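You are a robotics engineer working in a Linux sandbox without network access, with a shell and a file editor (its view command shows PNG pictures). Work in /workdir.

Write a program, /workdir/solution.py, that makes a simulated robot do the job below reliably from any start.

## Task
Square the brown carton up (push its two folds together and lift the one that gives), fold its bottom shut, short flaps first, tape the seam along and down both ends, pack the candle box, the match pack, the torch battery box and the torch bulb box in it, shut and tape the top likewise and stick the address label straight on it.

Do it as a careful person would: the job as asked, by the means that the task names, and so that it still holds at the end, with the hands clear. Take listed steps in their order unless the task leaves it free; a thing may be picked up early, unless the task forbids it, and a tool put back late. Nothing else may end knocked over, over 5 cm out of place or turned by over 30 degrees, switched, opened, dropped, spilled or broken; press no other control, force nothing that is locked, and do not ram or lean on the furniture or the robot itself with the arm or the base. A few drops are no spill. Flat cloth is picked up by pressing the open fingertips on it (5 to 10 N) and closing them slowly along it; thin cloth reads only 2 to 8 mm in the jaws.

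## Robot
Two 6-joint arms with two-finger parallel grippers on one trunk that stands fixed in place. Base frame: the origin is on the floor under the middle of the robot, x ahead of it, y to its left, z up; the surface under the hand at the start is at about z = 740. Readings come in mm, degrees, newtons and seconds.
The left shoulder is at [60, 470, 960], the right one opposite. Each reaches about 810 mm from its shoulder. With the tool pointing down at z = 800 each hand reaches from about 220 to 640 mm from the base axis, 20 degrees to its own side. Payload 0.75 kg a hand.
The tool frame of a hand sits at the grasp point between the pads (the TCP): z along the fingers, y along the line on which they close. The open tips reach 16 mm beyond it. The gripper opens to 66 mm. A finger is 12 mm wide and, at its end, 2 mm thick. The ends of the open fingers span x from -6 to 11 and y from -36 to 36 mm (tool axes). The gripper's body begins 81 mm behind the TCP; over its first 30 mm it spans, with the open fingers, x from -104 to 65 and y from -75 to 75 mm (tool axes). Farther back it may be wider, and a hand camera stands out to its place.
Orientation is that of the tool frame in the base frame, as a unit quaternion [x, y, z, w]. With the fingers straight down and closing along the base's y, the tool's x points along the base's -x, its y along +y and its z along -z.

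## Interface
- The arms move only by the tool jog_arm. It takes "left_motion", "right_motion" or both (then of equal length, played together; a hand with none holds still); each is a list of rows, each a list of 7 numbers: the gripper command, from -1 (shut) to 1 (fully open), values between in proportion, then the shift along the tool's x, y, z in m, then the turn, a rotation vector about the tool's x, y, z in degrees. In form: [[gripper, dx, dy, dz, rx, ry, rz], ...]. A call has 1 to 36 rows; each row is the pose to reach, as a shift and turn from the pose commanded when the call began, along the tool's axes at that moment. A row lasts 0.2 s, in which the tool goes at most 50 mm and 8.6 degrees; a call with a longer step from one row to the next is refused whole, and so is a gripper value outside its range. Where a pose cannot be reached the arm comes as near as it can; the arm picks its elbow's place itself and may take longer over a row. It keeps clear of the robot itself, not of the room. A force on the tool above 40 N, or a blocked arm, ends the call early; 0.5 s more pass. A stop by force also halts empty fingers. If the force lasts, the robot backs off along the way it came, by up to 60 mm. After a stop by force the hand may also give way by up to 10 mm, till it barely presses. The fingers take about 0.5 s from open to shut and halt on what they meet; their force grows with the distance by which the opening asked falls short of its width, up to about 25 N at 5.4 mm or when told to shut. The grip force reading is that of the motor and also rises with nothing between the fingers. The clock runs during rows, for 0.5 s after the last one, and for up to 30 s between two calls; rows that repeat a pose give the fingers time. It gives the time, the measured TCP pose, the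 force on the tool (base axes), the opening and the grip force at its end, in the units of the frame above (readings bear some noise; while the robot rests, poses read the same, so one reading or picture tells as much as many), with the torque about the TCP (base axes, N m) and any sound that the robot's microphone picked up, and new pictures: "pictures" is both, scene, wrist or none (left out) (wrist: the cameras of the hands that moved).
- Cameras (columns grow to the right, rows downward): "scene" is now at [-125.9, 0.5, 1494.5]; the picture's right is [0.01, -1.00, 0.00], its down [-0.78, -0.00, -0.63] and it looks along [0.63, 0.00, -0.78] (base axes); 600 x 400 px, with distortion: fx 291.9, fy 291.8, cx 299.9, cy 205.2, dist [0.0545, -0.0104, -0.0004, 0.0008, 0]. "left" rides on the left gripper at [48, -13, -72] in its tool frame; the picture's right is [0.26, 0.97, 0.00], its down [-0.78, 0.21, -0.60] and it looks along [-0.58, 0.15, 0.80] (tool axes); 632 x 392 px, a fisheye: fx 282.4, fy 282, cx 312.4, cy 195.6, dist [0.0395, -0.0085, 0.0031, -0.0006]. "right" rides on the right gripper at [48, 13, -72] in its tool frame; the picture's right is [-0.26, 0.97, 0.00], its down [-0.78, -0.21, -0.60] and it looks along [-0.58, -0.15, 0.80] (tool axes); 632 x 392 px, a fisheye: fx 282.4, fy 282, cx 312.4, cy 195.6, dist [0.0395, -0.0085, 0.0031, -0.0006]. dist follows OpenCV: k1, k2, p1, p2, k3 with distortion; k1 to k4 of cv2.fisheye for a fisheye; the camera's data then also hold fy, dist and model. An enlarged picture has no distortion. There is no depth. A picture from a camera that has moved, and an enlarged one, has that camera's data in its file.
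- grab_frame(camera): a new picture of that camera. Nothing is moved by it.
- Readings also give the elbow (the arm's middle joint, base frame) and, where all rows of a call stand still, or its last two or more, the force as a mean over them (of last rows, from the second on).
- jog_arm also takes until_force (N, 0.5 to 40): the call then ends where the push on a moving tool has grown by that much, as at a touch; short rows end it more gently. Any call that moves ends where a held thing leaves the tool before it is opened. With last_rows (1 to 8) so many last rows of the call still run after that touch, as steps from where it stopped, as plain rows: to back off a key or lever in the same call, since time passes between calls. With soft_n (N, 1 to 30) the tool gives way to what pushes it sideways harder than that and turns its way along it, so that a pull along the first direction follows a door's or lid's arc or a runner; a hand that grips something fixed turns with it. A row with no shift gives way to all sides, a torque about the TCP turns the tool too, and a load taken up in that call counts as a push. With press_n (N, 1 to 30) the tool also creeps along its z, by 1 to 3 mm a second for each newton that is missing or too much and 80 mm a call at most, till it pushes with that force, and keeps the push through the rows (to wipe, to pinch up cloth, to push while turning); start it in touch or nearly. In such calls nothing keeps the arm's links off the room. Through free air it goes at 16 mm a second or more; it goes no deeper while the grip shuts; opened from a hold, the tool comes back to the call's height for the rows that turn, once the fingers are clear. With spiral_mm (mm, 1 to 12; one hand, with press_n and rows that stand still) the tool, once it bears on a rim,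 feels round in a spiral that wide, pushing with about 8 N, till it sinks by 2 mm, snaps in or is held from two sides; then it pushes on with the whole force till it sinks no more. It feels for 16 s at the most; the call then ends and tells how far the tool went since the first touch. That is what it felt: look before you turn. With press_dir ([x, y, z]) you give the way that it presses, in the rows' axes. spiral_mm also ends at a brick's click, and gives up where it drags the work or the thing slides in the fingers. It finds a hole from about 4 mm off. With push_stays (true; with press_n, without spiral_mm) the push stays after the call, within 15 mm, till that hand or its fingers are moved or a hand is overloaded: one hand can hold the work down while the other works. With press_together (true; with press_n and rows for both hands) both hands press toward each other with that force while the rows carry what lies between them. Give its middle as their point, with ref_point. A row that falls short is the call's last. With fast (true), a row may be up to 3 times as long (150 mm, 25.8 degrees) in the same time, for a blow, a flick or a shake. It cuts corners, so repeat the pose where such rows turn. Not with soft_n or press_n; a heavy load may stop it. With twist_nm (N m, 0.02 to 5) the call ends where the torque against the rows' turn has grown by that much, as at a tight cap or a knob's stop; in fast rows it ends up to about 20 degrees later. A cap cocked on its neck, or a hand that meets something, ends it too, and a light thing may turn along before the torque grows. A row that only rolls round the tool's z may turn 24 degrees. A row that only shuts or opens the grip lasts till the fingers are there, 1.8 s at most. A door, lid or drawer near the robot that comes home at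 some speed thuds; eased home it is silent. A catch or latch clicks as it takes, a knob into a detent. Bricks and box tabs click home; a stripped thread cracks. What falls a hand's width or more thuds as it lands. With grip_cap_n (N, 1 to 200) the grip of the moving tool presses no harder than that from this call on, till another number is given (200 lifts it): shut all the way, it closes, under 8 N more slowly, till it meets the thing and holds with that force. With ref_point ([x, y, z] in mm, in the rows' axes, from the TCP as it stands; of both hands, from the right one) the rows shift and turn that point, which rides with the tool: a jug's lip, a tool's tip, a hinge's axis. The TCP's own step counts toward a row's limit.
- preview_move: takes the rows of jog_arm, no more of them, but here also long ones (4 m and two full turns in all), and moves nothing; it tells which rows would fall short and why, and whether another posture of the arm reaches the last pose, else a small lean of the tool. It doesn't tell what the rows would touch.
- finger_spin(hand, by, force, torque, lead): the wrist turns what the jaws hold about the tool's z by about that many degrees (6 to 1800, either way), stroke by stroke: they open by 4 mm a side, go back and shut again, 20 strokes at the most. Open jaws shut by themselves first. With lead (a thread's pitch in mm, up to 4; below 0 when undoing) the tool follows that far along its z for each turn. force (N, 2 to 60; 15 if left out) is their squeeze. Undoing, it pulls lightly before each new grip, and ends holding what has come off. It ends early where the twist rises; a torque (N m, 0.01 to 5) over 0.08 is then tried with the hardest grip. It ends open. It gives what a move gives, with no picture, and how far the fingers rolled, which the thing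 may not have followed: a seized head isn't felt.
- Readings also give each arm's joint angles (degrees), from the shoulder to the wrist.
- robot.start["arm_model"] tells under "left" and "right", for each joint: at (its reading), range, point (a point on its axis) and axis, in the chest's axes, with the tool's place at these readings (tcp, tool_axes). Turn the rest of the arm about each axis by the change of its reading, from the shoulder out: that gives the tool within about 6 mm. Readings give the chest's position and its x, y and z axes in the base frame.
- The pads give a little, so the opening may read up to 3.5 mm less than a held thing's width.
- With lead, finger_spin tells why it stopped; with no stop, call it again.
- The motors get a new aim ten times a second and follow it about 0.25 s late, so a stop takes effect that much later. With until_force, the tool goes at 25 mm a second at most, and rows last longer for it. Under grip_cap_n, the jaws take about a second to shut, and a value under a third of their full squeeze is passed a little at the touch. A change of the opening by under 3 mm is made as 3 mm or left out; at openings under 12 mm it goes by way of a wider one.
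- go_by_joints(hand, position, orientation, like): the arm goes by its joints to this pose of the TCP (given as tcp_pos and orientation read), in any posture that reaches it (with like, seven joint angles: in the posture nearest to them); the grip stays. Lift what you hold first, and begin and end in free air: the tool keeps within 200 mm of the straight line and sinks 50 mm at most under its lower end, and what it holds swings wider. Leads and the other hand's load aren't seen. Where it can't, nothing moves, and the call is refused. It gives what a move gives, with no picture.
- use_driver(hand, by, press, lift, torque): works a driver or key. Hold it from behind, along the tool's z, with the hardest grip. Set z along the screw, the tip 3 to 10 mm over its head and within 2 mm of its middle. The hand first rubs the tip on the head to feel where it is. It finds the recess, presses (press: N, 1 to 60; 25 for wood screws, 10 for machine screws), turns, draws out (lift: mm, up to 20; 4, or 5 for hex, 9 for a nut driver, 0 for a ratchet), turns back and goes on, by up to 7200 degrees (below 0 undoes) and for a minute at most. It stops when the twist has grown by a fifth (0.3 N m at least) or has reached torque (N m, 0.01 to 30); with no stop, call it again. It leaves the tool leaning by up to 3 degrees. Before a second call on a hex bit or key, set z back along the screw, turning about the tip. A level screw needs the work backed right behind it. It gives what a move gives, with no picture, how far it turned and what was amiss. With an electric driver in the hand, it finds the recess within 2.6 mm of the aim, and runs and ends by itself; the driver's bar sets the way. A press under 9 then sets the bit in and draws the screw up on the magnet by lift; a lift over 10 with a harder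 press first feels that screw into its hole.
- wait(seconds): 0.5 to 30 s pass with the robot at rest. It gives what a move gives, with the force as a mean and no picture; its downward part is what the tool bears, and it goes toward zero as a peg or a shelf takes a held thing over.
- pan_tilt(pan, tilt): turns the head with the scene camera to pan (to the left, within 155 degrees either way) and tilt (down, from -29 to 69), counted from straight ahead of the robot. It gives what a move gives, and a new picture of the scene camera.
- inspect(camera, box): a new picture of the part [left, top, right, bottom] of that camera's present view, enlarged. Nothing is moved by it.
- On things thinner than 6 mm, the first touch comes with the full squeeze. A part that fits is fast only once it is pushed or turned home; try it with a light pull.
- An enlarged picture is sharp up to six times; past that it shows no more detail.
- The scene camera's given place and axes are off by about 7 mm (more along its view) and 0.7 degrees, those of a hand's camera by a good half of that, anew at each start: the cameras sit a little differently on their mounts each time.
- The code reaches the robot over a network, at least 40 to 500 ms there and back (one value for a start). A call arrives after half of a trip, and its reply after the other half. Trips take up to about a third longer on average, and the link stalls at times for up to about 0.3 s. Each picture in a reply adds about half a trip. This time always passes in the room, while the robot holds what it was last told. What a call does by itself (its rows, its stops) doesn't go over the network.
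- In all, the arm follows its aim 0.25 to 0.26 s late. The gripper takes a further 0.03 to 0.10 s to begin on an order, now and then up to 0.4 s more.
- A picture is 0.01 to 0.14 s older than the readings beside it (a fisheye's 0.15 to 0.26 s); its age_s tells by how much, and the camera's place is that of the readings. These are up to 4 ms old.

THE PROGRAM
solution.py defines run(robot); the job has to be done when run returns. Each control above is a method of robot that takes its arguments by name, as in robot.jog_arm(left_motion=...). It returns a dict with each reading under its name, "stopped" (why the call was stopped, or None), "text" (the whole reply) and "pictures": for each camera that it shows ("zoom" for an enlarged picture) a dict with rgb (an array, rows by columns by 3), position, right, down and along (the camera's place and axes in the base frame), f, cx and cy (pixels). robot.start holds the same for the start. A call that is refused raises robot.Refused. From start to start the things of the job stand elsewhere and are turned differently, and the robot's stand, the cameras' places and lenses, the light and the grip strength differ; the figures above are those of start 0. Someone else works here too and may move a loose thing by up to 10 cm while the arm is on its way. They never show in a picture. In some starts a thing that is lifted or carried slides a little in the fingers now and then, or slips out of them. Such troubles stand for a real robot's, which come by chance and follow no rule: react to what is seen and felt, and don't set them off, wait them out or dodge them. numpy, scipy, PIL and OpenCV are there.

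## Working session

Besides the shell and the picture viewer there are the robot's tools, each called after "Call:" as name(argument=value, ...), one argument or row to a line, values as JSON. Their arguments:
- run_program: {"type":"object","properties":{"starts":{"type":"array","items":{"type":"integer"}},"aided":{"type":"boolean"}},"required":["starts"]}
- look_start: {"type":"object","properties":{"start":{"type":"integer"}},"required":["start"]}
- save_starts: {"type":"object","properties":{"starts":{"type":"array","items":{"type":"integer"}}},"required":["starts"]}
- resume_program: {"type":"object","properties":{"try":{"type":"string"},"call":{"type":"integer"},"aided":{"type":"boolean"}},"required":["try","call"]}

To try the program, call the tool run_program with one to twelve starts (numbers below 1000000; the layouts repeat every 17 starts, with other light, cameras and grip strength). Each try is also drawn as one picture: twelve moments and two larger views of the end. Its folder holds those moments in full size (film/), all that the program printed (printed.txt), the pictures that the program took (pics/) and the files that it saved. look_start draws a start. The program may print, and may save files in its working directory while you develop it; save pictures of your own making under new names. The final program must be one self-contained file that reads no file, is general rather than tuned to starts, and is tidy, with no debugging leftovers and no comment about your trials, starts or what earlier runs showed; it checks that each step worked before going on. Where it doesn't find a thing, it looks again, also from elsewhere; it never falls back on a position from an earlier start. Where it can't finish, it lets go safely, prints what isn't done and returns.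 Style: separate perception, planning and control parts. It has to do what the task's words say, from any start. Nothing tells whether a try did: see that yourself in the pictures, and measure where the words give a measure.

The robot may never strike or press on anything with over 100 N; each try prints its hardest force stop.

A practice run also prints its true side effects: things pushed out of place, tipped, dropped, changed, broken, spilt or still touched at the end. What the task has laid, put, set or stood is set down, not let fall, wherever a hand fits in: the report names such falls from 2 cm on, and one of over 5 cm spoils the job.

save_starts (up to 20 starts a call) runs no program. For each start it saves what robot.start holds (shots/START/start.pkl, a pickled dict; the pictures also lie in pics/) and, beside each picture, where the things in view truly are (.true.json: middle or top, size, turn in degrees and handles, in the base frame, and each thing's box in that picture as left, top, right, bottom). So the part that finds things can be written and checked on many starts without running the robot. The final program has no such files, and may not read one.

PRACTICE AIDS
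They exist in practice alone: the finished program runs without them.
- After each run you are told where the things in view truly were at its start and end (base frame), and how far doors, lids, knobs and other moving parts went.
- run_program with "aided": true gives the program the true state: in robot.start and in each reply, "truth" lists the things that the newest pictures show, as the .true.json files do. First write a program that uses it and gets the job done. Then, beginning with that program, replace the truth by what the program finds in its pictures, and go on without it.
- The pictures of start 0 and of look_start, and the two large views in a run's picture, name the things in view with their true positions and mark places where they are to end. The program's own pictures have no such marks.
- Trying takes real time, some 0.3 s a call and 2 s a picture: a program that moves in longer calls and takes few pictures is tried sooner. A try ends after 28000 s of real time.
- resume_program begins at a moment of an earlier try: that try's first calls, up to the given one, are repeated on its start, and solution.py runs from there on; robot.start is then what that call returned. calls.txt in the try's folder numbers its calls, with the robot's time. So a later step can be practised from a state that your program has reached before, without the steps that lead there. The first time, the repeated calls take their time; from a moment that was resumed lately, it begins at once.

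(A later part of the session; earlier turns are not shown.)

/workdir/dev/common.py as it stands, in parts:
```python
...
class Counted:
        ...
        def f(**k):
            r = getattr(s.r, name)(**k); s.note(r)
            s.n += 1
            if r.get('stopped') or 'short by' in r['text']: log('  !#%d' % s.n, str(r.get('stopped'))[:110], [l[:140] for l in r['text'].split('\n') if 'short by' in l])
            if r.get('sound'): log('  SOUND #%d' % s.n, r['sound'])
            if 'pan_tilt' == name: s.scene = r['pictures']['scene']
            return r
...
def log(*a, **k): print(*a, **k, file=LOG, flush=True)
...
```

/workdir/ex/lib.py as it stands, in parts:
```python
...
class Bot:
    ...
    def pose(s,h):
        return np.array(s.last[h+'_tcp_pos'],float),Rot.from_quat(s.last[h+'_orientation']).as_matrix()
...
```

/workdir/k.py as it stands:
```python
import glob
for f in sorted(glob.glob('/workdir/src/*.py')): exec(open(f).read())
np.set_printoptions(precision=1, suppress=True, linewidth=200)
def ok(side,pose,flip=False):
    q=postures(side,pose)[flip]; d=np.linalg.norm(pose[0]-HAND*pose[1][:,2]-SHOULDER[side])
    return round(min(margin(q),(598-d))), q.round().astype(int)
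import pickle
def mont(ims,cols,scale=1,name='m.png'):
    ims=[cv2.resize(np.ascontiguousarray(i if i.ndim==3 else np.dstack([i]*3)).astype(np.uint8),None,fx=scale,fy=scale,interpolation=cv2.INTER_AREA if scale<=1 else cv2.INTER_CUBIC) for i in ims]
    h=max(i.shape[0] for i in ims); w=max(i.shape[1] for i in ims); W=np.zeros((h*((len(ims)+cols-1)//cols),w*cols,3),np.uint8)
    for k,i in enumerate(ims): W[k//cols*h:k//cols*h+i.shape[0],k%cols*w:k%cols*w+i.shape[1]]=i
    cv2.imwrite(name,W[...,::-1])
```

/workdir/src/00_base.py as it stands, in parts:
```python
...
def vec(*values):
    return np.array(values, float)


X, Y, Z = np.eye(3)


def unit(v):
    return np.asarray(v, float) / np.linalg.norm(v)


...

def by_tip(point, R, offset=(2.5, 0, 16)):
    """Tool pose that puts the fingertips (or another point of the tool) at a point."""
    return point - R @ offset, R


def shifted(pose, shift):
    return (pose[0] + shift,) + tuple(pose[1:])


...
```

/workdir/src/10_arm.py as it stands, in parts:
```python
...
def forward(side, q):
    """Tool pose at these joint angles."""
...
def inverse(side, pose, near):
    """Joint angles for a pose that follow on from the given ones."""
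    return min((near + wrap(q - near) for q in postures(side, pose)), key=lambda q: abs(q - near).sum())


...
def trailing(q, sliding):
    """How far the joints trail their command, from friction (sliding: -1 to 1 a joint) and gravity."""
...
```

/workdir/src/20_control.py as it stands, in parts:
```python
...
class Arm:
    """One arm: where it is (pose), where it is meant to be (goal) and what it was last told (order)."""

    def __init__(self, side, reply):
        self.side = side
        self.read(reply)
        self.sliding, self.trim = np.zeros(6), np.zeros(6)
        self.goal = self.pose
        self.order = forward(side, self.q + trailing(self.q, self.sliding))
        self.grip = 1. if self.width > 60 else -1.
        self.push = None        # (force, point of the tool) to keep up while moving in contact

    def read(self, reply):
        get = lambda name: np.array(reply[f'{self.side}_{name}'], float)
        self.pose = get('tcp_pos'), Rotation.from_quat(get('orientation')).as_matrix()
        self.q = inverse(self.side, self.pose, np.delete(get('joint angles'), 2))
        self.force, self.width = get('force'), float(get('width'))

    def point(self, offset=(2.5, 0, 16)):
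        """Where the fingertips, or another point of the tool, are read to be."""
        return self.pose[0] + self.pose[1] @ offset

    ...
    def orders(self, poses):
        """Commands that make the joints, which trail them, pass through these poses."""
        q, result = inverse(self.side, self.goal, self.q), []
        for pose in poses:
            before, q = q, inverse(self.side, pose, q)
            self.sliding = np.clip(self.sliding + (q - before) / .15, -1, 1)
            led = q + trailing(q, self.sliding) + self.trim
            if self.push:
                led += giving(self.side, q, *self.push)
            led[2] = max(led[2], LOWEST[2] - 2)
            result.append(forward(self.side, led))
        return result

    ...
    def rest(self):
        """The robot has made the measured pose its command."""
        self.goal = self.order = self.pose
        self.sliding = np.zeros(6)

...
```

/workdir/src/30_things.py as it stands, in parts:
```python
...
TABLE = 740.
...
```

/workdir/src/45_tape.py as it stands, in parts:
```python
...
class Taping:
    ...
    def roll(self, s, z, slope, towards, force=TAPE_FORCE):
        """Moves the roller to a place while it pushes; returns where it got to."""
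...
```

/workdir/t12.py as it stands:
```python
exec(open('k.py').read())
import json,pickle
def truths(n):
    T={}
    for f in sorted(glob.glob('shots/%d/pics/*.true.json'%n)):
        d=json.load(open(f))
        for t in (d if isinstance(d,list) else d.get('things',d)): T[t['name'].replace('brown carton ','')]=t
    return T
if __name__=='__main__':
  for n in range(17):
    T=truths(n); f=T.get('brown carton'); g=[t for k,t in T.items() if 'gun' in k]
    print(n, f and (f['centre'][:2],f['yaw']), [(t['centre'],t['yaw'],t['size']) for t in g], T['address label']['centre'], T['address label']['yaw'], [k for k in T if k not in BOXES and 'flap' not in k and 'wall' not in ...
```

View /workdir/m.png

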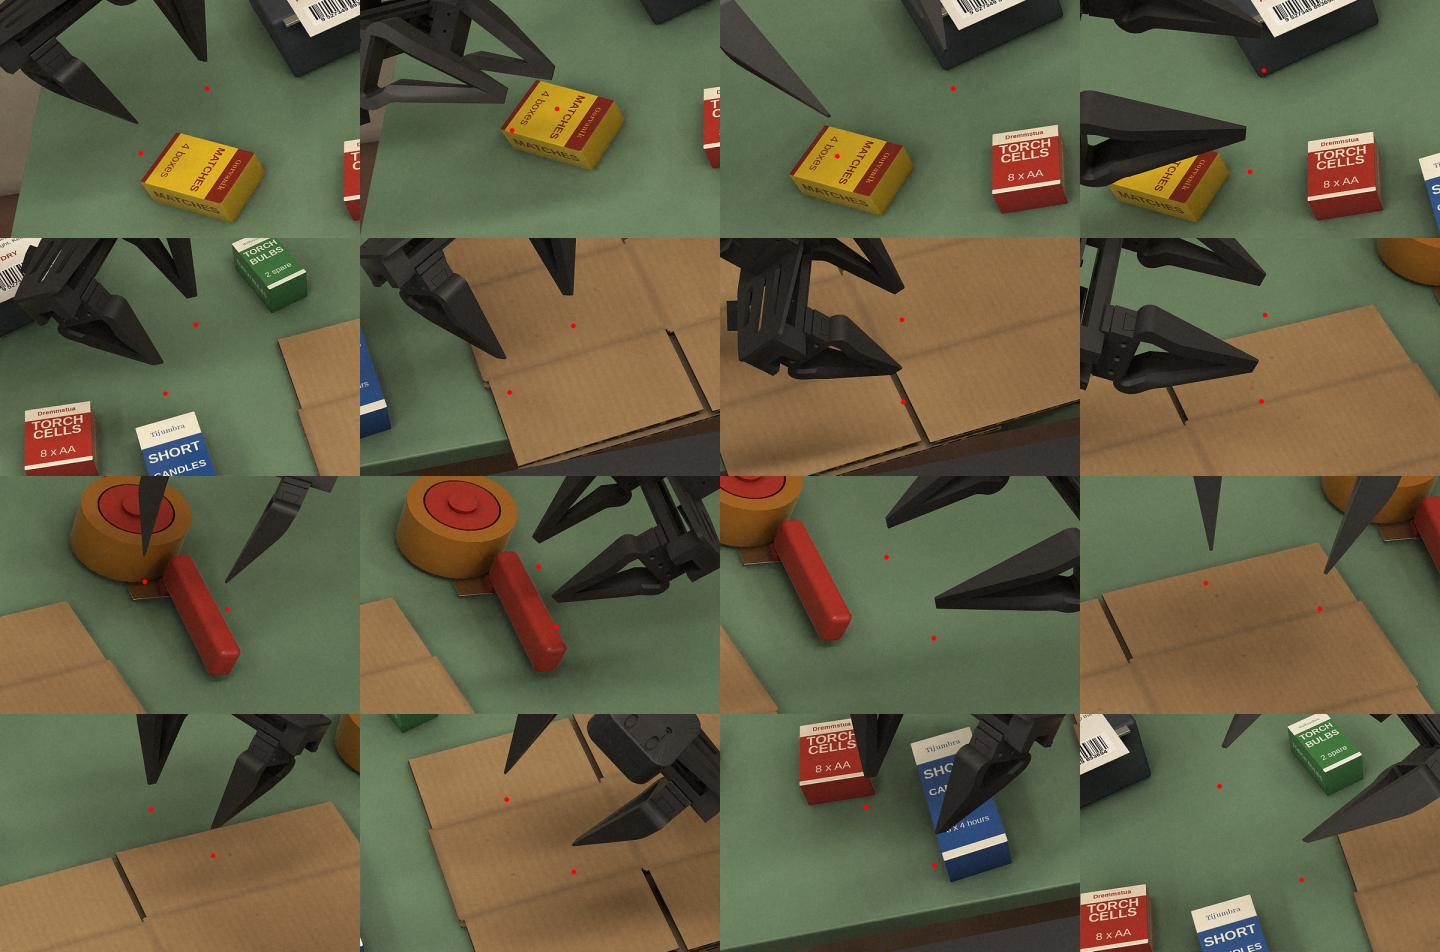

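```bash
cd /workdir; cat > t16.py <<'P'
exec(open('t12.py').read().split("if __name__")[0])
np.set_printoptions(precision=2)
def proj(c,P):
    d=(np.atleast_2d(P)-c['position'])@np.column_stack([c['right'],c['down'],c['along']])
    return cv2.projectPoints(d,np.zeros(3),np.zeros(3),np.array([[c['f'],0,c['cx']],[0,c['fy'],c['cy']],[0,0,1]]),np.array(c['dist']))[0][:,0]
ims=[]
for n in range(17):
    c=pickle.load(open('shots/%d/start.pkl'%n,'rb'))['pictures']['scene']; T=truths(n); im=c['rgb']; ims.append(im)
    def col(P,r=2):
        u,v=proj(c,P)[0].astype(int); return np.median(im[v-r:v+r+1,u-r:u+r+1].reshape(-1,3),axis=0)
    ch=lambda x:np.log(x[[0,2]]/x[1])
    plate=col(vec(50,0,833),15); f=im.astype(float)+1; a=np.log(f[...,0]/f[...,1])-ch(plate)[0]
    table=np.median(im[(a<-.1)&(f[...,1]>60)],axis=0); k=[t for k,t in T.items() if 'wall' in k or 'bottom flap' in k]; card=col(vec(*k[0]['centre']),4) if k else plate
    print(n,'plate',plate,ch(plate),'table',table,ch(table)-ch(plate),'card',card,ch(card)-ch(plate))
mont(ims[:16],4,.6)
P
python3 t16.py
```

```text
0 plate [73. 70. 67.] [ 0.04 -0.04] table [100. 119.  89.] [-0.22 -0.25] card [154. 119.  78.] [ 0.22 -0.38]
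1 plate [72. 69. 67.] [ 0.04 -0.03] table [ 99. 118.  89.] [-0.22 -0.25] card [156. 123.  81.] [ 0.2  -0.39]
2 plate [91. 86. 80.] [ 0.06 -0.07] table [110. 131.  97.] [-0.23 -0.23] card [162. 125.  80.] [ 0.2  -0.37]
3 plate [81. 78. 73.] [ 0.04 -0.07] table [103. 123.  91.] [-0.22 -0.24] card [158. 122.  79.] [ 0.22 -0.37]
4 plate [74. 73. 73.] [0.01 0.  ] table [ 96. 118.  94.] [-0.22 -0.23] card [147. 117.  81.] [ 0.21 -0.37]
5 plate [83. 80. 77.] [ 0.04 -0.04] table [109. 130.  99.] [-0.21 -0.23] card [171. 134.  89.] [ 0.21 -0.37]
6 plate [nan nan nan] [nan nan] table [nan nan nan] [nan nan] card [149. 117.  77.] [nan nan]
7 plate [82. 79. 75.] [ 0.04 -0.05] table [111. 133. 100.] [-0.22 -0.23] card [175. 138.  91.] [ 0.2  -0.36]
8 plate [78. 74. 71.] [ 0.05 -0.04] table [102. 121.  91.] [-0.22 -0.24] card [149. 112.  75.] [ 0.23 -0.36]
9 plate [83. 80. 75.] [ 0.04 -0.06] table [104. 124.  92.] [-0.21 -0.23] card [156. 121.  78.] [ 0.22 -0.37]
10 plate [80. 80. 78.] [ 0.   -0.03] table [105. 131. 100.] [-0.22 -0.24] card [150. 121.  81.] [ 0.21 -0.38]
11 plate [75. 73. 72.] [ 0.03 -0.01] table [ 97. 118.  91.] [-0.22 -0.25] card [145. 113.  76.] [ 0.22 -0.38]
12 plate [86. 86. 81.] [ 0.   -0.06] table [109. 134. 100.] [-0.21 -0.23] card [173. 141.  93.] [ 0.2  -0.36]
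13 plate [88. 80. 74.] [ 0.1  -0.08] table [121. 138. 101.] [-0.23 -0.23] card [178. 133.  85.] [ 0.2  -0.37]
14 plate [76. 74. 73.] [ 0.03 -0.01] table [100. 122.  94.] [-0.23 -0.25] card [145. 113.  76.] [ 0.22 -0.38]
15 plate [69. 67. 64.] [ 0.03 -0.05] table [ 95. 114.  86.] [-0.21 -0.24] card [159. 125.  83.] [ 0.21 -0.36]
16 plate [72. 70. 69.] [ 0.03 -0.01] table [ 95. 116.  89.] [-0.23 -0.25] card [150. 118.  80.] [ 0.21 -0.37]
numpy/_core/fromnumeric.py:3860: RuntimeWarning: Mean of empty slice.
  return _methods._mean(a, axis=axis, dtype=dtype,
numpy/_core/_methods.py:136: RuntimeWarning: invalid value encountered in divide
  ret = um.true_divide(
```

View /workdir/m.png

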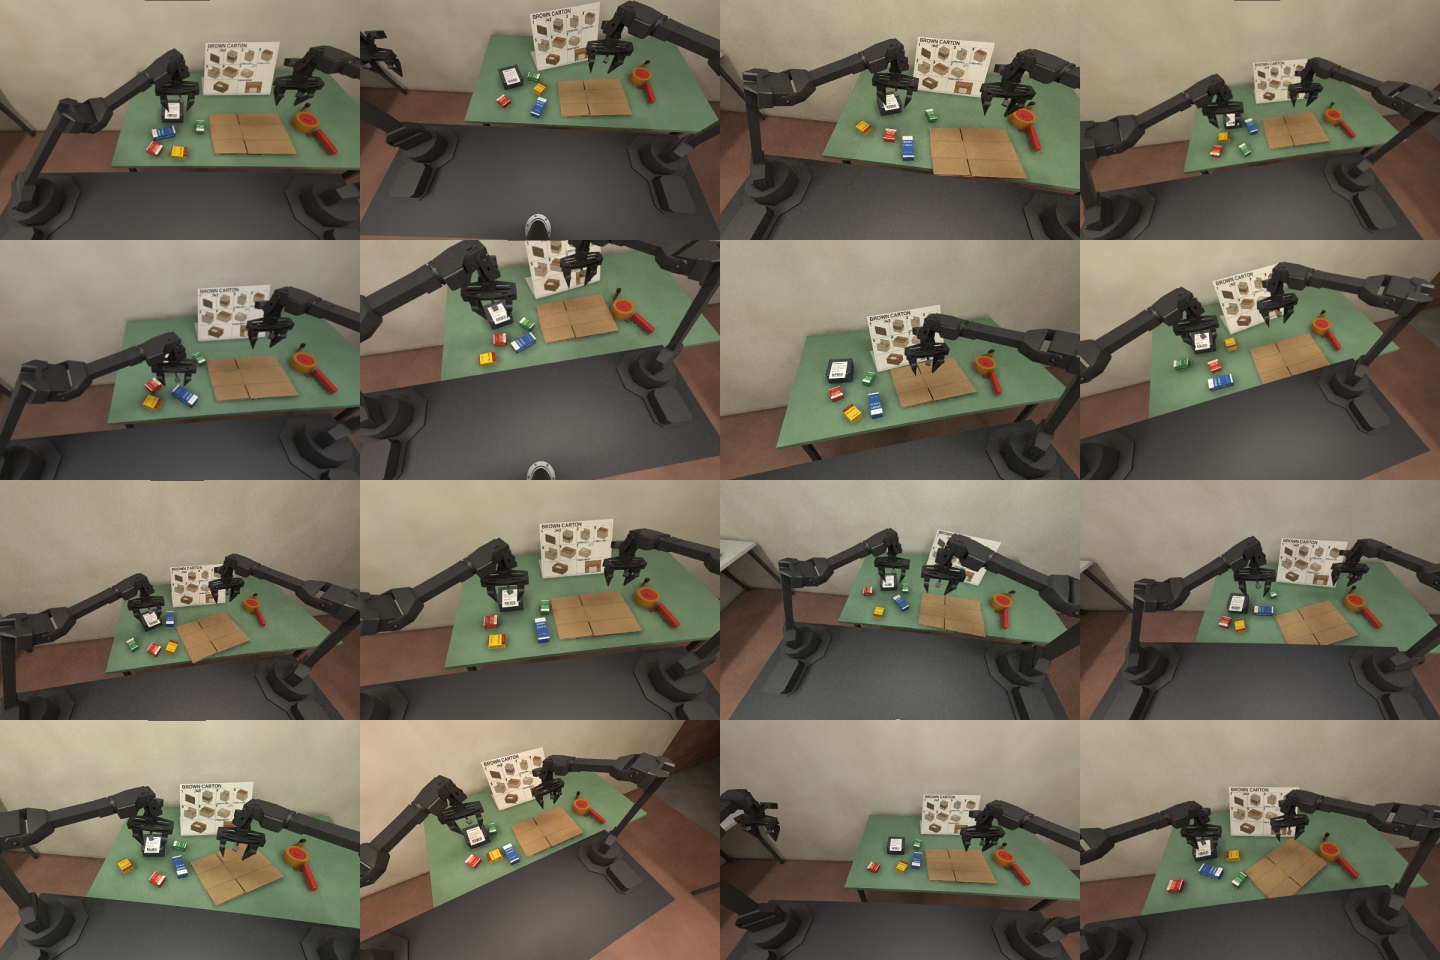

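```bash
cd /workdir; python3 - <<'P'
s=open('src/20_control.py').read()
s=s.replace('''    """One arm: where it is (pose), where it is meant to be (goal) and what it was last told (order)."""

    def __init__(self, side, reply):
        self.side = side
''','''    """One arm: where it is read to be (reading) and truly is (pose), where it is meant to be (goal)
    and what it was last told (order)."""

    def __init__(self, side, reply):
        self.side = side
        self.offsets = np.zeros(6)      # true joint angles less their readings
''')
s=s.replace('''        self.pose = get('tcp_pos'), Rotation.from_quat(get('orientation')).as_matrix()
        self.q = inverse(self.side, self.pose, np.delete(get('joint angles'), 2))
''','''        self.reading = get('tcp_pos'), Rotation.from_quat(get('orientation')).as_matrix()
        self.q = inverse(self.side, self.reading, np.delete(get('joint angles'), 2)) + self.offsets
        self.pose = forward(self.side, self.q)
''')
s=s.replace('''    def point(self, offset=(2.5, 0, 16)):
        """Where the fingertips, or another point of the tool, are read to be."""''','''    def correct(self, offsets):
        self.offsets, self.q = self.offsets + offsets, self.q + offsets
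        self.goal = self.pose = forward(self.side, self.q)

    def point(self, offset=TIP):
        """Where the fingertips, or another point of the tool, are."""''')
s=s.replace("led = q + trailing(q, self.sliding) + self.trim","led = q - self.offsets + trailing(q, self.sliding) + self.trim")
s=s.replace("        self.goal = self.order = self.pose\n        self.sliding","        self.goal, self.order = self.pose, self.reading\n        self.sliding")
s=s.replace("offset=(2.5, 0, 16)","offset=TIP")
open('src/20_control.py','w').write(s)
s=open('src/00_base.py').read()
s=s.replace("offset=(2.5, 0, 16)","offset=TIP").replace("X, Y, Z = np.eye(3)\n","X, Y, Z = np.eye(3)\nTIP = vec(2.5, 0, 16)       # between the fingertips, in the tool's axes\n")
open('src/00_base.py','w').write(s)
P
cat > src/32_fit.py <<'P'


# ------------------------------------------------ perception: fitting shapes

TABLE_TINT = vec(-.22, -.24)        # log(red / green), log(blue / green) of the table in white light


class View:
    """An enlarged picture of the head camera, freed of its colour cast, with the camera's true place."""

    def __init__(self, picture, mount, white):
        self.picture = picture
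        self.place(mount)
        rgb = (cv2.GaussianBlur(picture['rgb'].astype(np.float32), (0, 0), .9) + 1) / np.float32(white)
        self.red, self.blue = np.log(rgb[..., 0] / rgb[..., 1]), np.log(rgb[..., 2] / rgb[..., 1])
        self.light = rgb.max(axis=2)                    # 1 on the table
        self.colourful = self.light - rgb.min(axis=2)

    def place(self, mount):
        """Applies the error of the camera's mount: a turn and a shift in its own axes."""
        axes = np.column_stack([self.picture[name] for name in ('right', 'down', 'along')])
        self.origin = self.picture['position'] + axes @ mount[3:]
        self.axes = axes @ Rotation.from_rotvec(mount[:3], degrees=True).as_matrix()
        self.middle = vec(self.picture['cx'], self.picture['cy'])

    def project(self, points):
        d = (points - self.origin) @ self.axes
        return self.middle + self.picture['f'] * d[..., :2] / d[..., 2:]

    def on_level(self, pixels, height):
        """The points at a height above the table that these pixels show."""
        rays = np.insert((pixels - self.middle) / self.picture['f'], 2, 1, axis=-1) @ self.axes.T
        return self.origin + rays * (TABLE + height - self.origin[2]) / rays[..., 2:]

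    def pixels_per_mm(self, point):
        return self.picture['f'] / ((point - self.origin) @ self.axes[:, 2])

    def tinted(self, red, blue):
        return (red[0] < self.red) & (self.red < red[1]) & (blue[0] < self.blue) & (self.blue < blue[1])

    def table(self):
        return self.tinted((-.38, -.05), (-.42, -.12)) & (self.colourful > .05)

    def card(self):
        return self.tinted((.02, .5), (-.8, -.24)) & (self.red + self.blue < 0) & (self.colourful > .1)

    def white(self):
        return self.tinted((-.12, .12), (-.22, .15)) & (self.light > .85)

    def grey(self):
        """The robot and the label feeder."""
        return (self.colourful < .1) & (self.light < .85)

    def cover(self, bodies):
        """The pixels that convex bodies, each given by its corners, cover."""
        mask = np.zeros(self.light.shape, np.uint8)
        for body in bodies:
            cv2.fillConvexPoly(mask, cv2.convexHull(np.int32(self.project(body) * 16)), 1, shift=4)
        return mask

    def outline(self, bodies, spacing=4):
        """Points of the bodies' joint outline, as weights of their corners, and the outward normals there."""
        corners = self.project(np.vstack(bodies))
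        weights, normals, first, single = [], [], 0, np.eye(len(corners))
        for body in bodies:
            hull = cv2.convexHull(np.float32(corners[first:first + len(body)]), returnPoints=False)[:, 0] + first
            first += len(body)
            for a, b in zip(hull, np.roll(hull, -1)):
                edge = corners[b] - corners[a]
                count = int(np.linalg.norm(edge) / spacing + .7)
                shares = (np.arange(count) + .5) / max(count, 1)
                weights += list(np.outer(1 - shares, single[a]) + np.outer(shares, single[b]))
                normals += [unit((edge[1], -edge[0]))] * count if count else []
        weights, normals = np.array(weights), np.array(normals)
        free = across(1 - self.cover(bodies), weights @ corners, normals, vec(2, 5)).min(axis=1) > .9
        return weights[free], normals[free]


def across(image, pixels, normals, steps):
    """The image's values along short lines through these pixels."""
    at = np.float32(pixels[:, None] + normals[:, None] * steps[:, None])
    return cv2.remap(np.float32(image), at[..., 0], at[..., 1], cv2.INTER_LINEAR)


class Fit:
    """Fits a shape, a function from numbers to convex bodies, to a picture. Of its pixels some show the
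    thing's colours (inside), some what can only lie behind it (outside); the rest may hide it."""

    def __init__(self, view, shape, inside, outside):
        self.view, self.shape = view, shape
        self.inside, self.outside = np.float32(inside), np.float32(outside & ~inside)

    def slide(self, values):
        """The shift in pixels at which the shape covers the thing best, and how many pixels speak for it."""
        mask = self.view.cover(self.shape(values))
        left, top, width, height = cv2.boundingRect(mask)
        if not width:
            return np.zeros(2), -np.inf
        gain = cv2.copyMakeBorder(self.inside - self.outside, 60, 60, 60, 60, cv2.BORDER_CONSTANT)
        scores = cv2.matchTemplate(gain, np.float32(mask[top:top + height, left:left + width]), cv2.TM_CCORR)
        _, best, _, corner = cv2.minMaxLoc(scores)
        return vec(*corner) - 60 - (left, top), best

    def edges(self, pixels, normals, reach):
        """How far along each normal the thing's edge lies, and whether there is one."""
        steps = np.arange(-reach - 4, reach + 5.)
        inner, outer = (cv2.blur(across(image, pixels, normals, steps), (3, 1)) for image in (self.inside, self.outside))
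        strength = inner[:, 2:-6] * outer[:, 6:-2]
        best = np.argmax(strength * (1 - .3 * abs(steps[4:-4]) / reach), axis=1)
        near = strength ** 4 * (abs(np.arange(strength.shape[1]) - best[:, None]) <= 2) + 1e-12
        return near @ steps[4:-4] / near.sum(axis=1), strength.max(axis=1) > .35

    def refine(self, values, spread, reaches=(24, 24, 12, 12, 6, 4)):
        """Draws the outline onto the edges; spread tells how far each number may be off."""
        start = values = vec(*values)
        spread = vec(*spread)
        corners = lambda at: self.view.project(np.vstack(self.shape(at)))
        for reach in reaches:
            weights, normals = self.view.outline(self.shape(values))
            if not len(normals):
                break
            here = corners(values)
            gaps, found = self.edges(weights @ here, normals, reach)
            slopes = np.column_stack([((weights @ (corners(values + nudge) - here)) * normals).sum(axis=1) * 100
                                      for nudge in np.diag(spread) / 100])
            step = np.zeros(len(values))
            for _ in range(4):
                trust = found / (1 + ((gaps - slopes @ step) / (reach / 3)) ** 2) / 20
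                step = np.linalg.solve(slopes.T * trust @ slopes + np.eye(len(step)),
                                       slopes.T @ (trust * gaps) + (start - values) / spread)
            values = values + step * spread
        return values

    def quality(self, values):
        """The share of the outline that lies on an edge, and the share of the shape that shows its background."""
        bodies = self.shape(values)
        weights, normals = self.view.outline(bodies)
        if not len(normals):
            return 0., 1.
        gaps, found = self.edges(weights @ self.view.project(np.vstack(bodies)), normals, 5)
        return np.mean(found & (abs(gaps) < 3.5)), self.outside[self.view.cover(bodies) > 0].mean()
P
cat > t17.py <<'P'
exec(open('k.py').read())
np.set_printoptions(precision=2)
def white_of(pic):
    v=View(pic,np.zeros(6),np.ones(3)); m=v.tinted((-.35,-.07),(-.45,-.12))&(v.light>50)
    return np.median(pic['rgb'][m],axis=0)/np.exp(np.insert(TABLE_TINT,1,0))
def draw(view,bodies,im,col=(255,0,255)):
    w,n=view.outline(bodies)
    if len(n):
        for p in w@view.project(np.vstack(bodies)): cv2.circle(im,tuple(np.int32(p*16)),10,col,-1,shift=4)
    return im
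def finger(pose,sign,s):
    return pose[0]+np.array([(x,sign*y,z) for z,xs,ys in ((16,s[0:2],s[2:4]),(-10,s[4:6],s[6:8])) for x in xs for y in ys])@pose[1].T
if __name__=='__main__':
  s0=vec(-1,6,33,35,-6,11,33,42); F=[]
  for n in (2,3,9):
    S,D=pickle.load(open('runs/075_start%d/show.pkl'%n,'rb')); w=white_of(S['zooms'][0]); print(w,[white_of(d['pic']).round() for d in D[:12:2]])
    for d in D:
        v=View(d['pic'],np.zeros(6),w); g=v.grey()
        sh,_=Fit(v,lambda x:[finger(d['pose'],k,s0) for k in(-1,1)],g,~g).slide(0); d['v']=v
        F.append(d)
  mont([d['v'].grey()*255 for d in F[:32]],8,.3)
P
python3 t17.py
```

```text
[124.61 118.   111.87] [array([112., 107., 100.]), array([115., 109., 103.]), array([112., 107., 100.]), array([62., 56., 51.]), array([111., 105.,  98.]), array([116., 110., 103.])]
[125.85 121.   113.14] [array([127., 122., 114.]), array([128., 123., 114.]), array([125., 119., 112.]), array([121., 116., 109.]), array([113., 108., 102.]), array([118., 113., 106.])]
[122.12 117.   110.6 ] [array([122., 117., 111.]), array([118., 114., 108.]), array([111., 107., 102.]), array([116., 111., 106.]), array([108., 104.,  97.]), array([113., 108., 102.])]
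```

View /workdir/m.png

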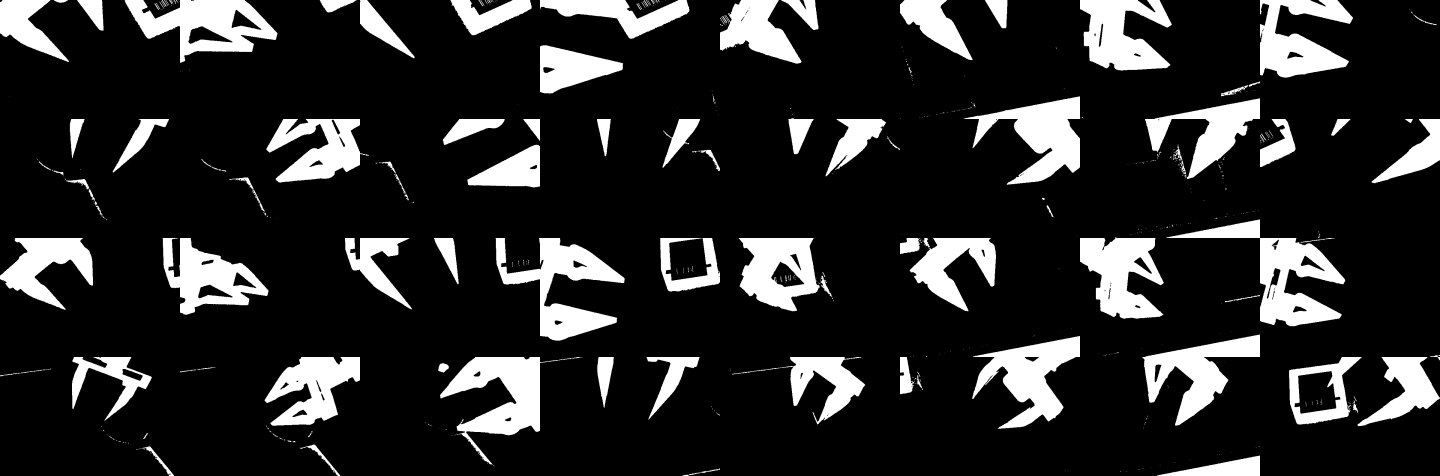

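```bash
cd /workdir; python3 - <<'P'
s=open('src/32_fit.py').read()
a=s.index('    def slide(self'); b=s.index('    def edges(self')
s=s[:a]+'''    def slide(self, values):
        """The shift in pixels at which the shape covers the thing best, and how many pixels speak for it."""
        mask = self.view.cover(self.shape(values))
        wider = cv2.dilate(mask, np.ones((13, 13)))
        left, top, width, height = cv2.boundingRect(wider)
        if not width:
            return np.zeros(2), -np.inf
        stencil = np.float32(2. * mask - wider)[top:top + height, left:left + width]
        gain = np.pad(self.inside - self.outside, 60)
        _, best, _, corner = cv2.minMaxLoc(cv2.matchTemplate(gain, stencil, cv2.TM_CCORR))
        return vec(*corner) - 60 - (left, top), best

'''+s[b:]
open('src/32_fit.py','w').write(s)
P
cat > t18.py <<'P'
exec(open('t17.py').read().split("if __name__")[0])
s0=vec(-1,6,33,35,-6,11,33,42)
def solve(O):
    def res(x):
        r=[]
        for d,k,px in O:
            d['v'].place(x[:6]); p,R=forward(d['side'],d['q']+(x[6:12] if d['side']=='left' else x[12:18])); t=p+R@vec(2.5+x[18],k*(34+x[19]),16+x[20])
            r+=list((d['v'].project(t)-px)/d['v'].pixels_per_mm(t)/.7)
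        return np.r_[r,x/sig]
    r=least_squares(res,np.zeros(21),loss='soft_l1'); res(r.x); return r.x,r.fun[:-21].reshape(-1,2)*.7
sig=np.array([.7]*3+[7]*3+[1,1,1,1.5,1,1]*2+[3,3,3]); ims=[]; SH=[]
for n in (2,3,9):
    S,D=pickle.load(open('runs/075_start%d/show.pkl'%n,'rb')); w=white_of(S['zooms'][0]); O=[]
    for d in D:
        v=d['v']=View(d['pic'],np.zeros(6),w); g=v.grey(); k_=v.pixels_per_mm(d['pose'][0])
        sh,_=Fit(v,lambda x:[finger(d['pose'],k,s0) for k in(-1,1)],g,~g).slide(0); im=d['pic']['rgb'].copy()
        F=Fit(v,lambda x:[finger(shifted(d['pose'],v.axes[:,:2]@x[:2]),k,x[2:]) for k in(-1,1)],g,~g)
        x=F.refine(np.r_[sh/k_,s0],[10,10]+[.3]*4+[2]*4); SH.append(x[2:])
        for k in (-1,1):
            F=Fit(v,lambda x:[finger(shifted(d['pose'],v.axes[:,:2]@x),k,s0)],g,~g); x=F.refine(sh/k_,(10,10),(12,8,6,4)); q=F.quality(x)
            draw(v,F.shape(x),im,(255,0,255) if q[0]>.6 else (255,0,0))
            if q[0]>.6: O.append((d,k,v.project(d['pose'][0]+d['pose'][1]@vec(2.5,k*34,16)+v.axes[:,:2]@x)))
        ims.append(im)
    x,r=solve(O); print(n,len(O),'cam',x[:6],'L',x[6:12],'R',x[12:18],x[18:],'rms',r.std(0),abs(r).max())
print(np.median(SH,0),np.std(SH,0)); mont(ims[:12],3,.8)
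P
python3 t18.py; python3 t9.py | grep -E "start|m1|m7"
```

```text
2 5 cam [-0.88  0.52  0.04  0.53  5.54 -4.79] L [-0.41 -0.22  0.04  0.53 -0.45  0.04] R [-2.5   0.18 -0.19 -1.   -0.56 -0.26] [ 8.06 -5.05  3.93] rms [0.24 0.33] 0.6070452244640313
3 9 cam [-0.19  0.22 -0.65  8.03  0.02  1.73] L [ 0.06 -0.41  0.79 -0.16  0.37  0.22] R [-0.71  0.1   0.02  2.47  1.49 -0.05] [ 0.3   1.9  -1.59] rms [0.23 0.15] 0.41615058262447
9 6 cam [-0.52  0.56 -0.65  2.36  3.76 -5.75] L [0.82 0.14 0.12 0.86 0.19 0.06] R [-1.62 -0.71 -0.02 -1.83 -0.   -0.4 ] [1.5  0.79 2.56] rms [0.14 0.28] 0.5839292257057825
[-1.    6.   33.02 34.99 -6.32 10.94 34.01 43.85] [0.01 0.01 0.04 0.02 0.57 0.34 1.22 0.9 ]
074_start2 left 26 open [ 1.3  0.5 10.5] shut [0.9 0.1 8.7]
   m1 rms [0.6 0.5 0.7] mean  c [ 1.5  0.3 11.3] [-0.4 -0.3 -0.1  0.3  0.8  0. ]
   m7 rms [0.5 0.6 0.5] mean  c [ 1.4  0.3 10. ] [-0.5  0.2  0.   0.3  1.  -0. ] [ 0.  -0.1 -0.1 -1.1 -0.4  0. ] [-0.   0.2  0.   0.1  0.1  0. ]
074_start2 right 26 open [ 0.8  1.1 10.5] shut [ 1.4 -4.8 11.7]
   m1 rms [0.6 0.9 0.5] mean  c [ 0.1  0.  11.1] [-0.6  0.2 -0.5  0.5  1.2  0. ]
   m7 rms [0.5 0.8 0.4] mean  c [ 0.1 -0.  10.3] [-0.5  0.3 -0.4  0.3  1.3  0. ] [ 0.  -0.   0.  -0.7  0.5  0. ] [-0.   0.3 -0.4 -0.1 -0.   0. ]
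074_start3 left 26 open [-0.5 -2.  11.2] shut [-0.7  0.1 10.3]
   m1 rms [1.9 2.2 5.3] mean  c [ 5.8  0.6 22.7] [-0.5  0.1 -0.4 -0.5  1.4  0. ]
   m7 rms [1.8 2.2 5.3] mean  c [ 5.6  0.6 23.1] [-0.5  0.1 -0.7 -0.5  1.3 -0. ] [-0.  -0.   0.3  1.1 -0.9  0. ] [-0.   0.1 -0.7 -0.   0.2  0.5]
074_start3 right 26 open [ 0.6 -0.  10.5] shut [ 0.3 -5.8  9.3]
   m1 rms [0.9 1.3 1.4] mean  c [-0.2 -0.1 12.2] [-1.3 -0.1 -0.3  2.6  1.1 -0. ]
   m7 rms [0.8 1.3 1.5] mean  c [-0.3 -0.3 12. ] [-1.2  0.1 -0.2  2.5  1.4 -0. ] [ 0.  -0.  -0.  -0.3  1.4  0. ] [-0.   0.1 -0.2  0.  -0.1  0. ]
074_start9 left 26 open [ 0.6 -0.9 11.1] shut [-0.2 -0.5 10.6]
   m1 rms [0.6 0.8 0.7] mean  c [-2.5  0.3  9.9] [ 0.3  0.4 -0.4 -2.   0.4 -0. ]
   m7 rms [0.5 0.7 0.8] mean  c [-2.4  0.3  9.3] [ 0.3  0.3 -0.  -1.9  0.5  0. ] [ 0.  -0.  -0.1 -0.1 -0.4 -0. ] [ 0.   0.3 -0.  -0.1  0.1 -0.1]
074_start9 right 26 open [ 1.8  1.5 10.7] shut [1.4 1.9 9. ]
   m1 rms [0.9 1.  1.9] mean  c [-0.   0.3 13.3] [-0.2 -0.4  0.4  1.4 -0.8  0. ]
   m7 rms [0.7 0.8 1.9] mean  c [-0.6 -0.  14.3] [-0.3 -0.1  0.2  1.7 -0.6  0. ] [ 0.  -0.  -0.   2.2 -0.2 -0. ] [-0.  -0.1  0.2  0.1  0.3 -0. ]
```

View /workdir/m.png

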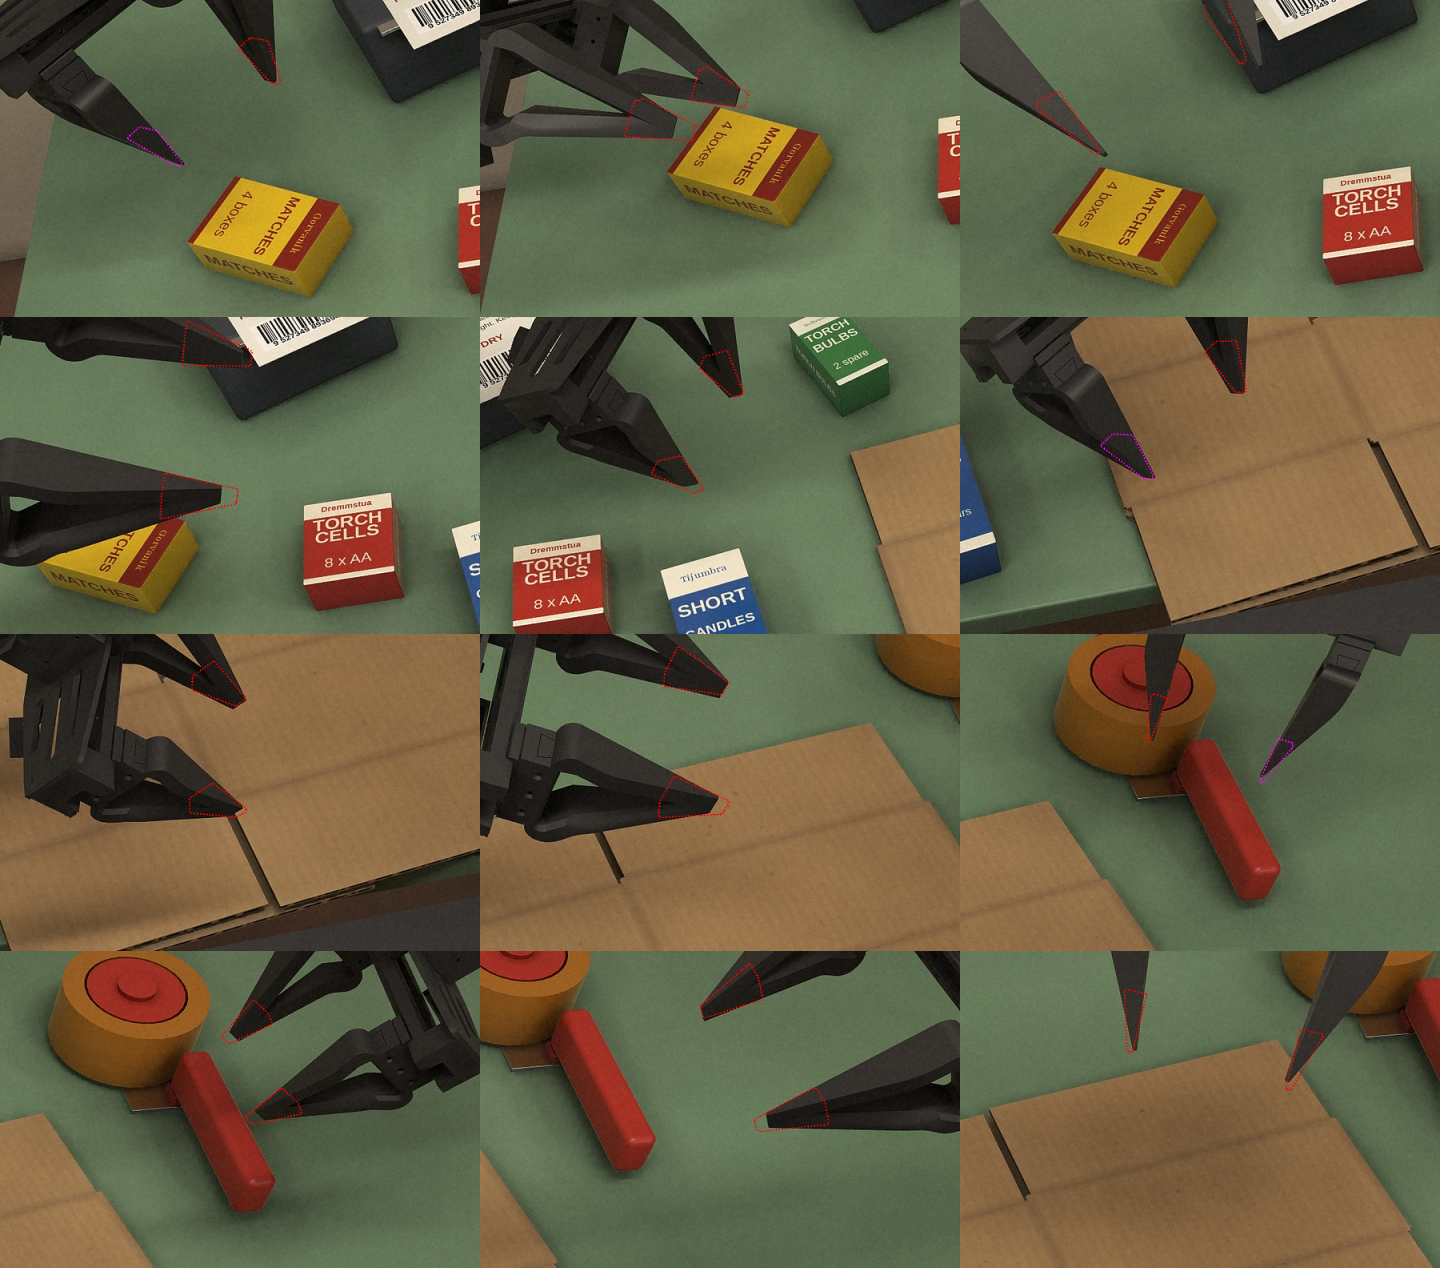

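```bash
cd /workdir; cat > t18.py <<'P'
exec(open('t17.py').read().split("if __name__")[0])
s0=vec(-2,7,33,35,-6.5,11.5,34,44)
def solve(O,sig):
    def res(x):
        r=[]
        for d,k,px in O:
            d['v'].place(x[:6]); p,R=forward(d['side'],d['q']+(x[6:12] if d['side']=='left' else x[12:18])); t=p+R@vec(2.5+x[18],k*(34+x[19]),16+x[20])
            r+=list((d['v'].project(t)-px)/d['v'].pixels_per_mm(t)/.7)
        return np.r_[r,x/sig]
    r=least_squares(res,np.zeros(21),loss='soft_l1'); res(r.x*0); return r.x,r.fun[:-21].reshape(-1,2)*.7
sig=np.array([.7]*3+[7]*3+[1,1,1,1.5,1,1]*2+[3,3,3]); A=[]
for n in (2,3,9):
    S,D=pickle.load(open('runs/075_start%d/show.pkl'%n,'rb')); w=white_of(S['zooms'][0])
    for d in D:
        v=d['v']=View(d['pic'],np.zeros(6),w); g=d['g']=v.grey(); k_=v.pixels_per_mm(d['pose'][0]); d['n']=n
        sh,_=Fit(v,lambda x:[finger(d['pose'],k,s0) for k in(-1,1)],g,~g).slide(0)
        A+=[[d,k,sh/k_,0] for k in(-1,1)]
for it in range(7):
    H=np.eye(8)*2; b=np.zeros(8)
    for a in A:
        d,k,x,_=a; v=d['v']; shape=lambda y:[finger(shifted(d['pose'],v.axes[:,:2]@y[:2]),k,s0+(y[2:] if len(y)>2 else 0))]
        F=Fit(v,shape,d['g'],~d['g']); a[2]=x=F.refine(x,(10,10),(14,10,8,6)); a[3]=F.quality(x)[0]
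        if a[3]<.4: continue
        y=np.r_[x,np.zeros(8)]; W,N=v.outline(shape(y),2); c=lambda y:W@v.project(shape(y)[0]); gp,f=F.edges(c(y),N,10 if it<4 else 5)
        J=np.column_stack([((c(y+e*.01)-c(y))*N).sum(1)*100 for e in np.eye(10)])[f]; gp=gp[f]
        Pm=np.eye(len(gp))-J[:,:2]@np.linalg.pinv(J[:,:2]); Js=Pm@J[:,2:]; H+=Js.T@Js; b+=Js.T@gp
    s0=s0+np.linalg.solve(H,b); print(s0,np.median([a[3] for a in A]))
print(np.sort([a[3] for a in A]))
for n in (2,3,9):
    O=[(d,k,d['v'].project(d['pose'][0]+d['pose'][1]@vec(s0[:2].mean(),k*s0[2:4].mean(),16)+d['v'].axes[:,:2]@x)) for d,k,x,q in A if d['n']==n and q>.55]
    for sg in (sig,np.r_[sig[:18],.01,.01,.01]):
        x,r=solve(O,sg); print(n,len(O),'cam',x[:6],'L',x[6:12],'R',x[12:18],x[18:],'rms',r.std(0),abs(r).max().round(1))
P
python3 t18.py
```

```text
[ -1.94   7.42  31.83  33.46 -11.14  11.53  34.11  45.1 ] 0.6193214491086831
[ -6.13   3.36  30.96  32.78 -15.64   7.55  33.36  44.63] 0.715633423180593
[-11.14  -1.71  30.66  32.58 -20.66   2.52  33.08  44.46] 0.7154761904761905
[-16.65  -7.24  30.51  32.47 -26.18  -2.99  32.96  44.33] 0.7129120879120879
[-18.89  -9.63  30.61  32.46 -28.54  -5.35  33.2   44.27] 0.7110323886639676
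[-21.36 -12.1   30.98  32.73 -31.02  -7.8   33.56  44.55] 0.7115384615384616
[-23.64 -14.39  31.3   33.01 -33.35 -10.05  33.92  44.79] 0.7115384615384616
[0.24 0.31 0.32 0.34 0.4  0.55 0.56 0.57 0.6  0.61 0.62 0.63 0.64 0.64 0.64 0.65 0.65 0.65 0.65 0.65 0.68 0.68 0.69 0.69 0.69 0.69 0.69 0.69 0.69 0.7  0.7  0.7  0.7  0.7  0.7  0.7  0.71 0.71 0.71
 0.71 0.71 0.71 0.71 0.71 0.71 0.71 0.71 0.71 0.71 0.71 0.71 0.72 0.72 0.72 0.72 0.72 0.72 0.72 0.73 0.73 0.73 0.73 0.73 0.74 0.74 0.74 0.74 0.74 0.74 0.75 0.75 0.75 0.75 0.75 0.76 0.78 0.79 0.79
 0.79 0.79 0.79 0.8  0.8  0.81 0.81 0.82 0.82 0.83 0.83 0.83 0.83 0.84 0.84 0.84 0.84 0.97]
2 29 cam [-0.11  0.1  -0.06 -1.42 23.09 -1.19] L [-0.07 -0.26  0.2  -0.16  1.23 -2.16] R [ 0.31 -0.31  0.34  0.03  0.74 -0.66] [-0.7   0.43 -1.09] rms [0.58 1.26] 5.4
2 29 cam [-0.2   0.09 -0.15 -1.35 23.4   0.22] L [-0.09 -0.39  0.57  0.02  1.07 -2.71] R [ 0.38 -0.35  0.43  0.1   0.82 -1.08] [-0.  0. -0.] rms [0.75 1.29] 5.5
3 30 cam [ 0.14  0.03 -0.5   8.83 10.12  2.46] L [-0.01 -0.09  0.98 -1.    1.04 -0.18] R [-0.09 -0.36  0.5   1.31  0.45  0.22] [-1.63  0.6  -1.  ] rms [1.16 1.4 ] 4.4
3 30 cam [ 0.19  0.03 -0.6   8.57 11.08  3.5 ] L [-0.06 -0.3   1.26 -0.51  1.06 -0.94] R [-0.02 -0.53  0.49  1.64  0.76 -0.01] [-0.  0. -0.] rms [1.39 1.38] 4.7
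9 31 cam [-0.2  -0.52 -0.88  1.15  8.79  4.23] L [ 0.22 -0.06  0.77 -2.04  0.22  1.04] R [ 0.25 -0.21 -0.27  1.   -0.53  0.13] [-1.06  0.38 -0.16] rms [1.1 2. ] 9.1
9 31 cam [-0.16 -0.5  -0.88  0.62  9.28  4.4 ] L [ 0.2  -0.18  0.84 -1.71  0.32  0.59] R [ 0.35 -0.29 -0.31  1.11 -0.37 -0.19] [-0.  0. -0.] rms [1.27 1.92] 8.9
```

```bash
cd /workdir; python3 - <<'P'
s=open('t18.py').read()
s=s.replace("s0=vec(-2,7,33,35,-6.5,11.5,34,44)","s0=vec(-2.1,7.1,33.2,34.9,-11.8,11.4,35.8,46.6)").replace("range(7)","range(1)").replace("s0=s0+np.linalg.solve(H,b); ","").replace("print(np.sort([a[3] for a in A]))","ims=[]")
s+='''    print(r.T.round(1))
    for (d,k,px),e in zip(O,r):
        if abs(e).max()>2.6:
            v=d['v']; im=d['pic']['rgb'].copy(); a=[a for a in A if a[0] is d and a[1]==k][0]
            draw(v,[finger(shifted(d['pose'],v.axes[:,:2]@a[2]),k,s0)],im); cv2.circle(im,tuple(np.int32(px+e*v.pixels_per_mm(d['pose'][0]))),3,(255,255,0),-1)
            ims.append(cv2.getRectSubPix(im,(200,200),tuple(px)))
mont(ims,7)
'''
open('t18.py','w').write(s)
P
python3 t18.py
```

```text
[ -2.1   7.1  33.2  34.9 -11.8  11.4  35.8  46.6] 0.7142857142857143
2 30 cam [-0.17  0.13 -0.06 -1.66 22.11 -1.14] L [-0.07 -0.24  0.19 -0.12  1.22 -2.18] R [ 0.28 -0.31  0.31  0.02  0.76 -0.51] [ 1.45  0.03 -0.95] rms [0.51 1.19] 5.0
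2 30 cam [-0.3   0.1  -0.19 -1.21 22.83  0.16] L [-0.06 -0.22  0.6  -0.51  0.95 -2.05] R [ 0.3  -0.2   0.52 -0.2   0.51 -0.48] [ 0.  0. -0.] rms [0.61 1.35] 5.7
[[-0.1 -0.2 -0.2  0.5  0.8  0.3 -0.7 -0.4  0.3 -0.4  0.2 -0.3  1.3  0.5  0.2  0.9 -0.1  0.6 -1.4 -1.   0.2 -0.1  0.6  0.1 -0.  -0.8 -0.8 -0.9 -0.2  0.5]
 [ 0.7  0.4 -1.2 -0.1  0.2  0.3 -0.6 -0.6 -0.   0.1 -0.  -0.1  0.2  0.1  5.7 -0.1 -0.  -0.5 -0.4 -1.1  0.8 -0.6 -0.6  1.5  3.4  0.1 -1.9 -0.   0.1  0.6]]
3 29 cam [ 0.11  0.04 -0.53  8.61  8.84  2.18] L [-0.06 -0.11  0.91 -0.91  1.08 -0.15] R [-0.21 -0.3   0.4   1.51  0.6   0.24] [ 0.76  0.25 -0.71] rms [1.01 1.18] 3.5
3 29 cam [-0.01 -0.02 -0.58  9.61  9.17  3.82] L [-0.05 -0.02  1.16 -1.08  0.87 -0.47] R [-0.16 -0.21  0.54  1.2   0.44  0.16] [ 0.  0. -0.] rms [1.04 1.24] 4.0
[[-0.3 -0.  -0.2  0.1  0.4  0.7 -0.5 -0.3 -0.9 -0.2  0.5 -0.   0.3  1.5  0.4  2.3 -1.  -0.1  0.3 -2.4  0.4  0.6 -1.3  0.6 -0.5 -3.1 -0.1  1.4 -0.3]
 [ 1.2  1.  -0.6  0.9 -1.1  0.  -0.3 -0.  -0.5 -1.2 -0.8  0.2  0.7 -0.1  0.2 -0.6  2.2 -0.8 -0.   0.3 -1.4  2.4  1.1 -1.4  4.   0.2 -0.9 -0.9  2.2]]
9 31 cam [-0.22 -0.51 -0.9   1.02  7.76  3.81] L [ 0.18 -0.06  0.68 -2.04  0.27  1.05] R [ 0.23 -0.15 -0.38  1.08 -0.58  0.66] [ 1.11 -0.01 -0.01] rms [0.87 1.04] 2.8
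9 31 cam [-0.28 -0.54 -0.92  1.6   7.49  4.16] L [ 0.21  0.04  0.71 -2.35  0.12  1.06] R [ 0.18 -0.11 -0.29  0.9  -0.72  0.72] [ 0.  0. -0.] rms [0.78 1.13] 3.0
[[ 0.   0.2  0.2  0.  -0.1  0.2 -0.5 -0.4 -0.6 -0.4  0.2 -0.1  0.4  0.3  0.   0.9 -2.  -0.1 -0.2 -0.2  1.2  1.  -0.8  0.1  0.1  0.1 -2.6 -0.5  1.5 -0.1  0.6]
 [ 0.5 -0.1  0.2  0.9 -0.6 -0.4 -0.3 -0.4  0.4 -0.  -0.3  0.3  0.4 -0.2 -0.2 -0.1  3.  -1.1 -0.2 -0.2 -0.5  1.9  2.4 -1.7  0.5  1.9 -0.5 -2.2 -1.9  1.5  0.4]]
```

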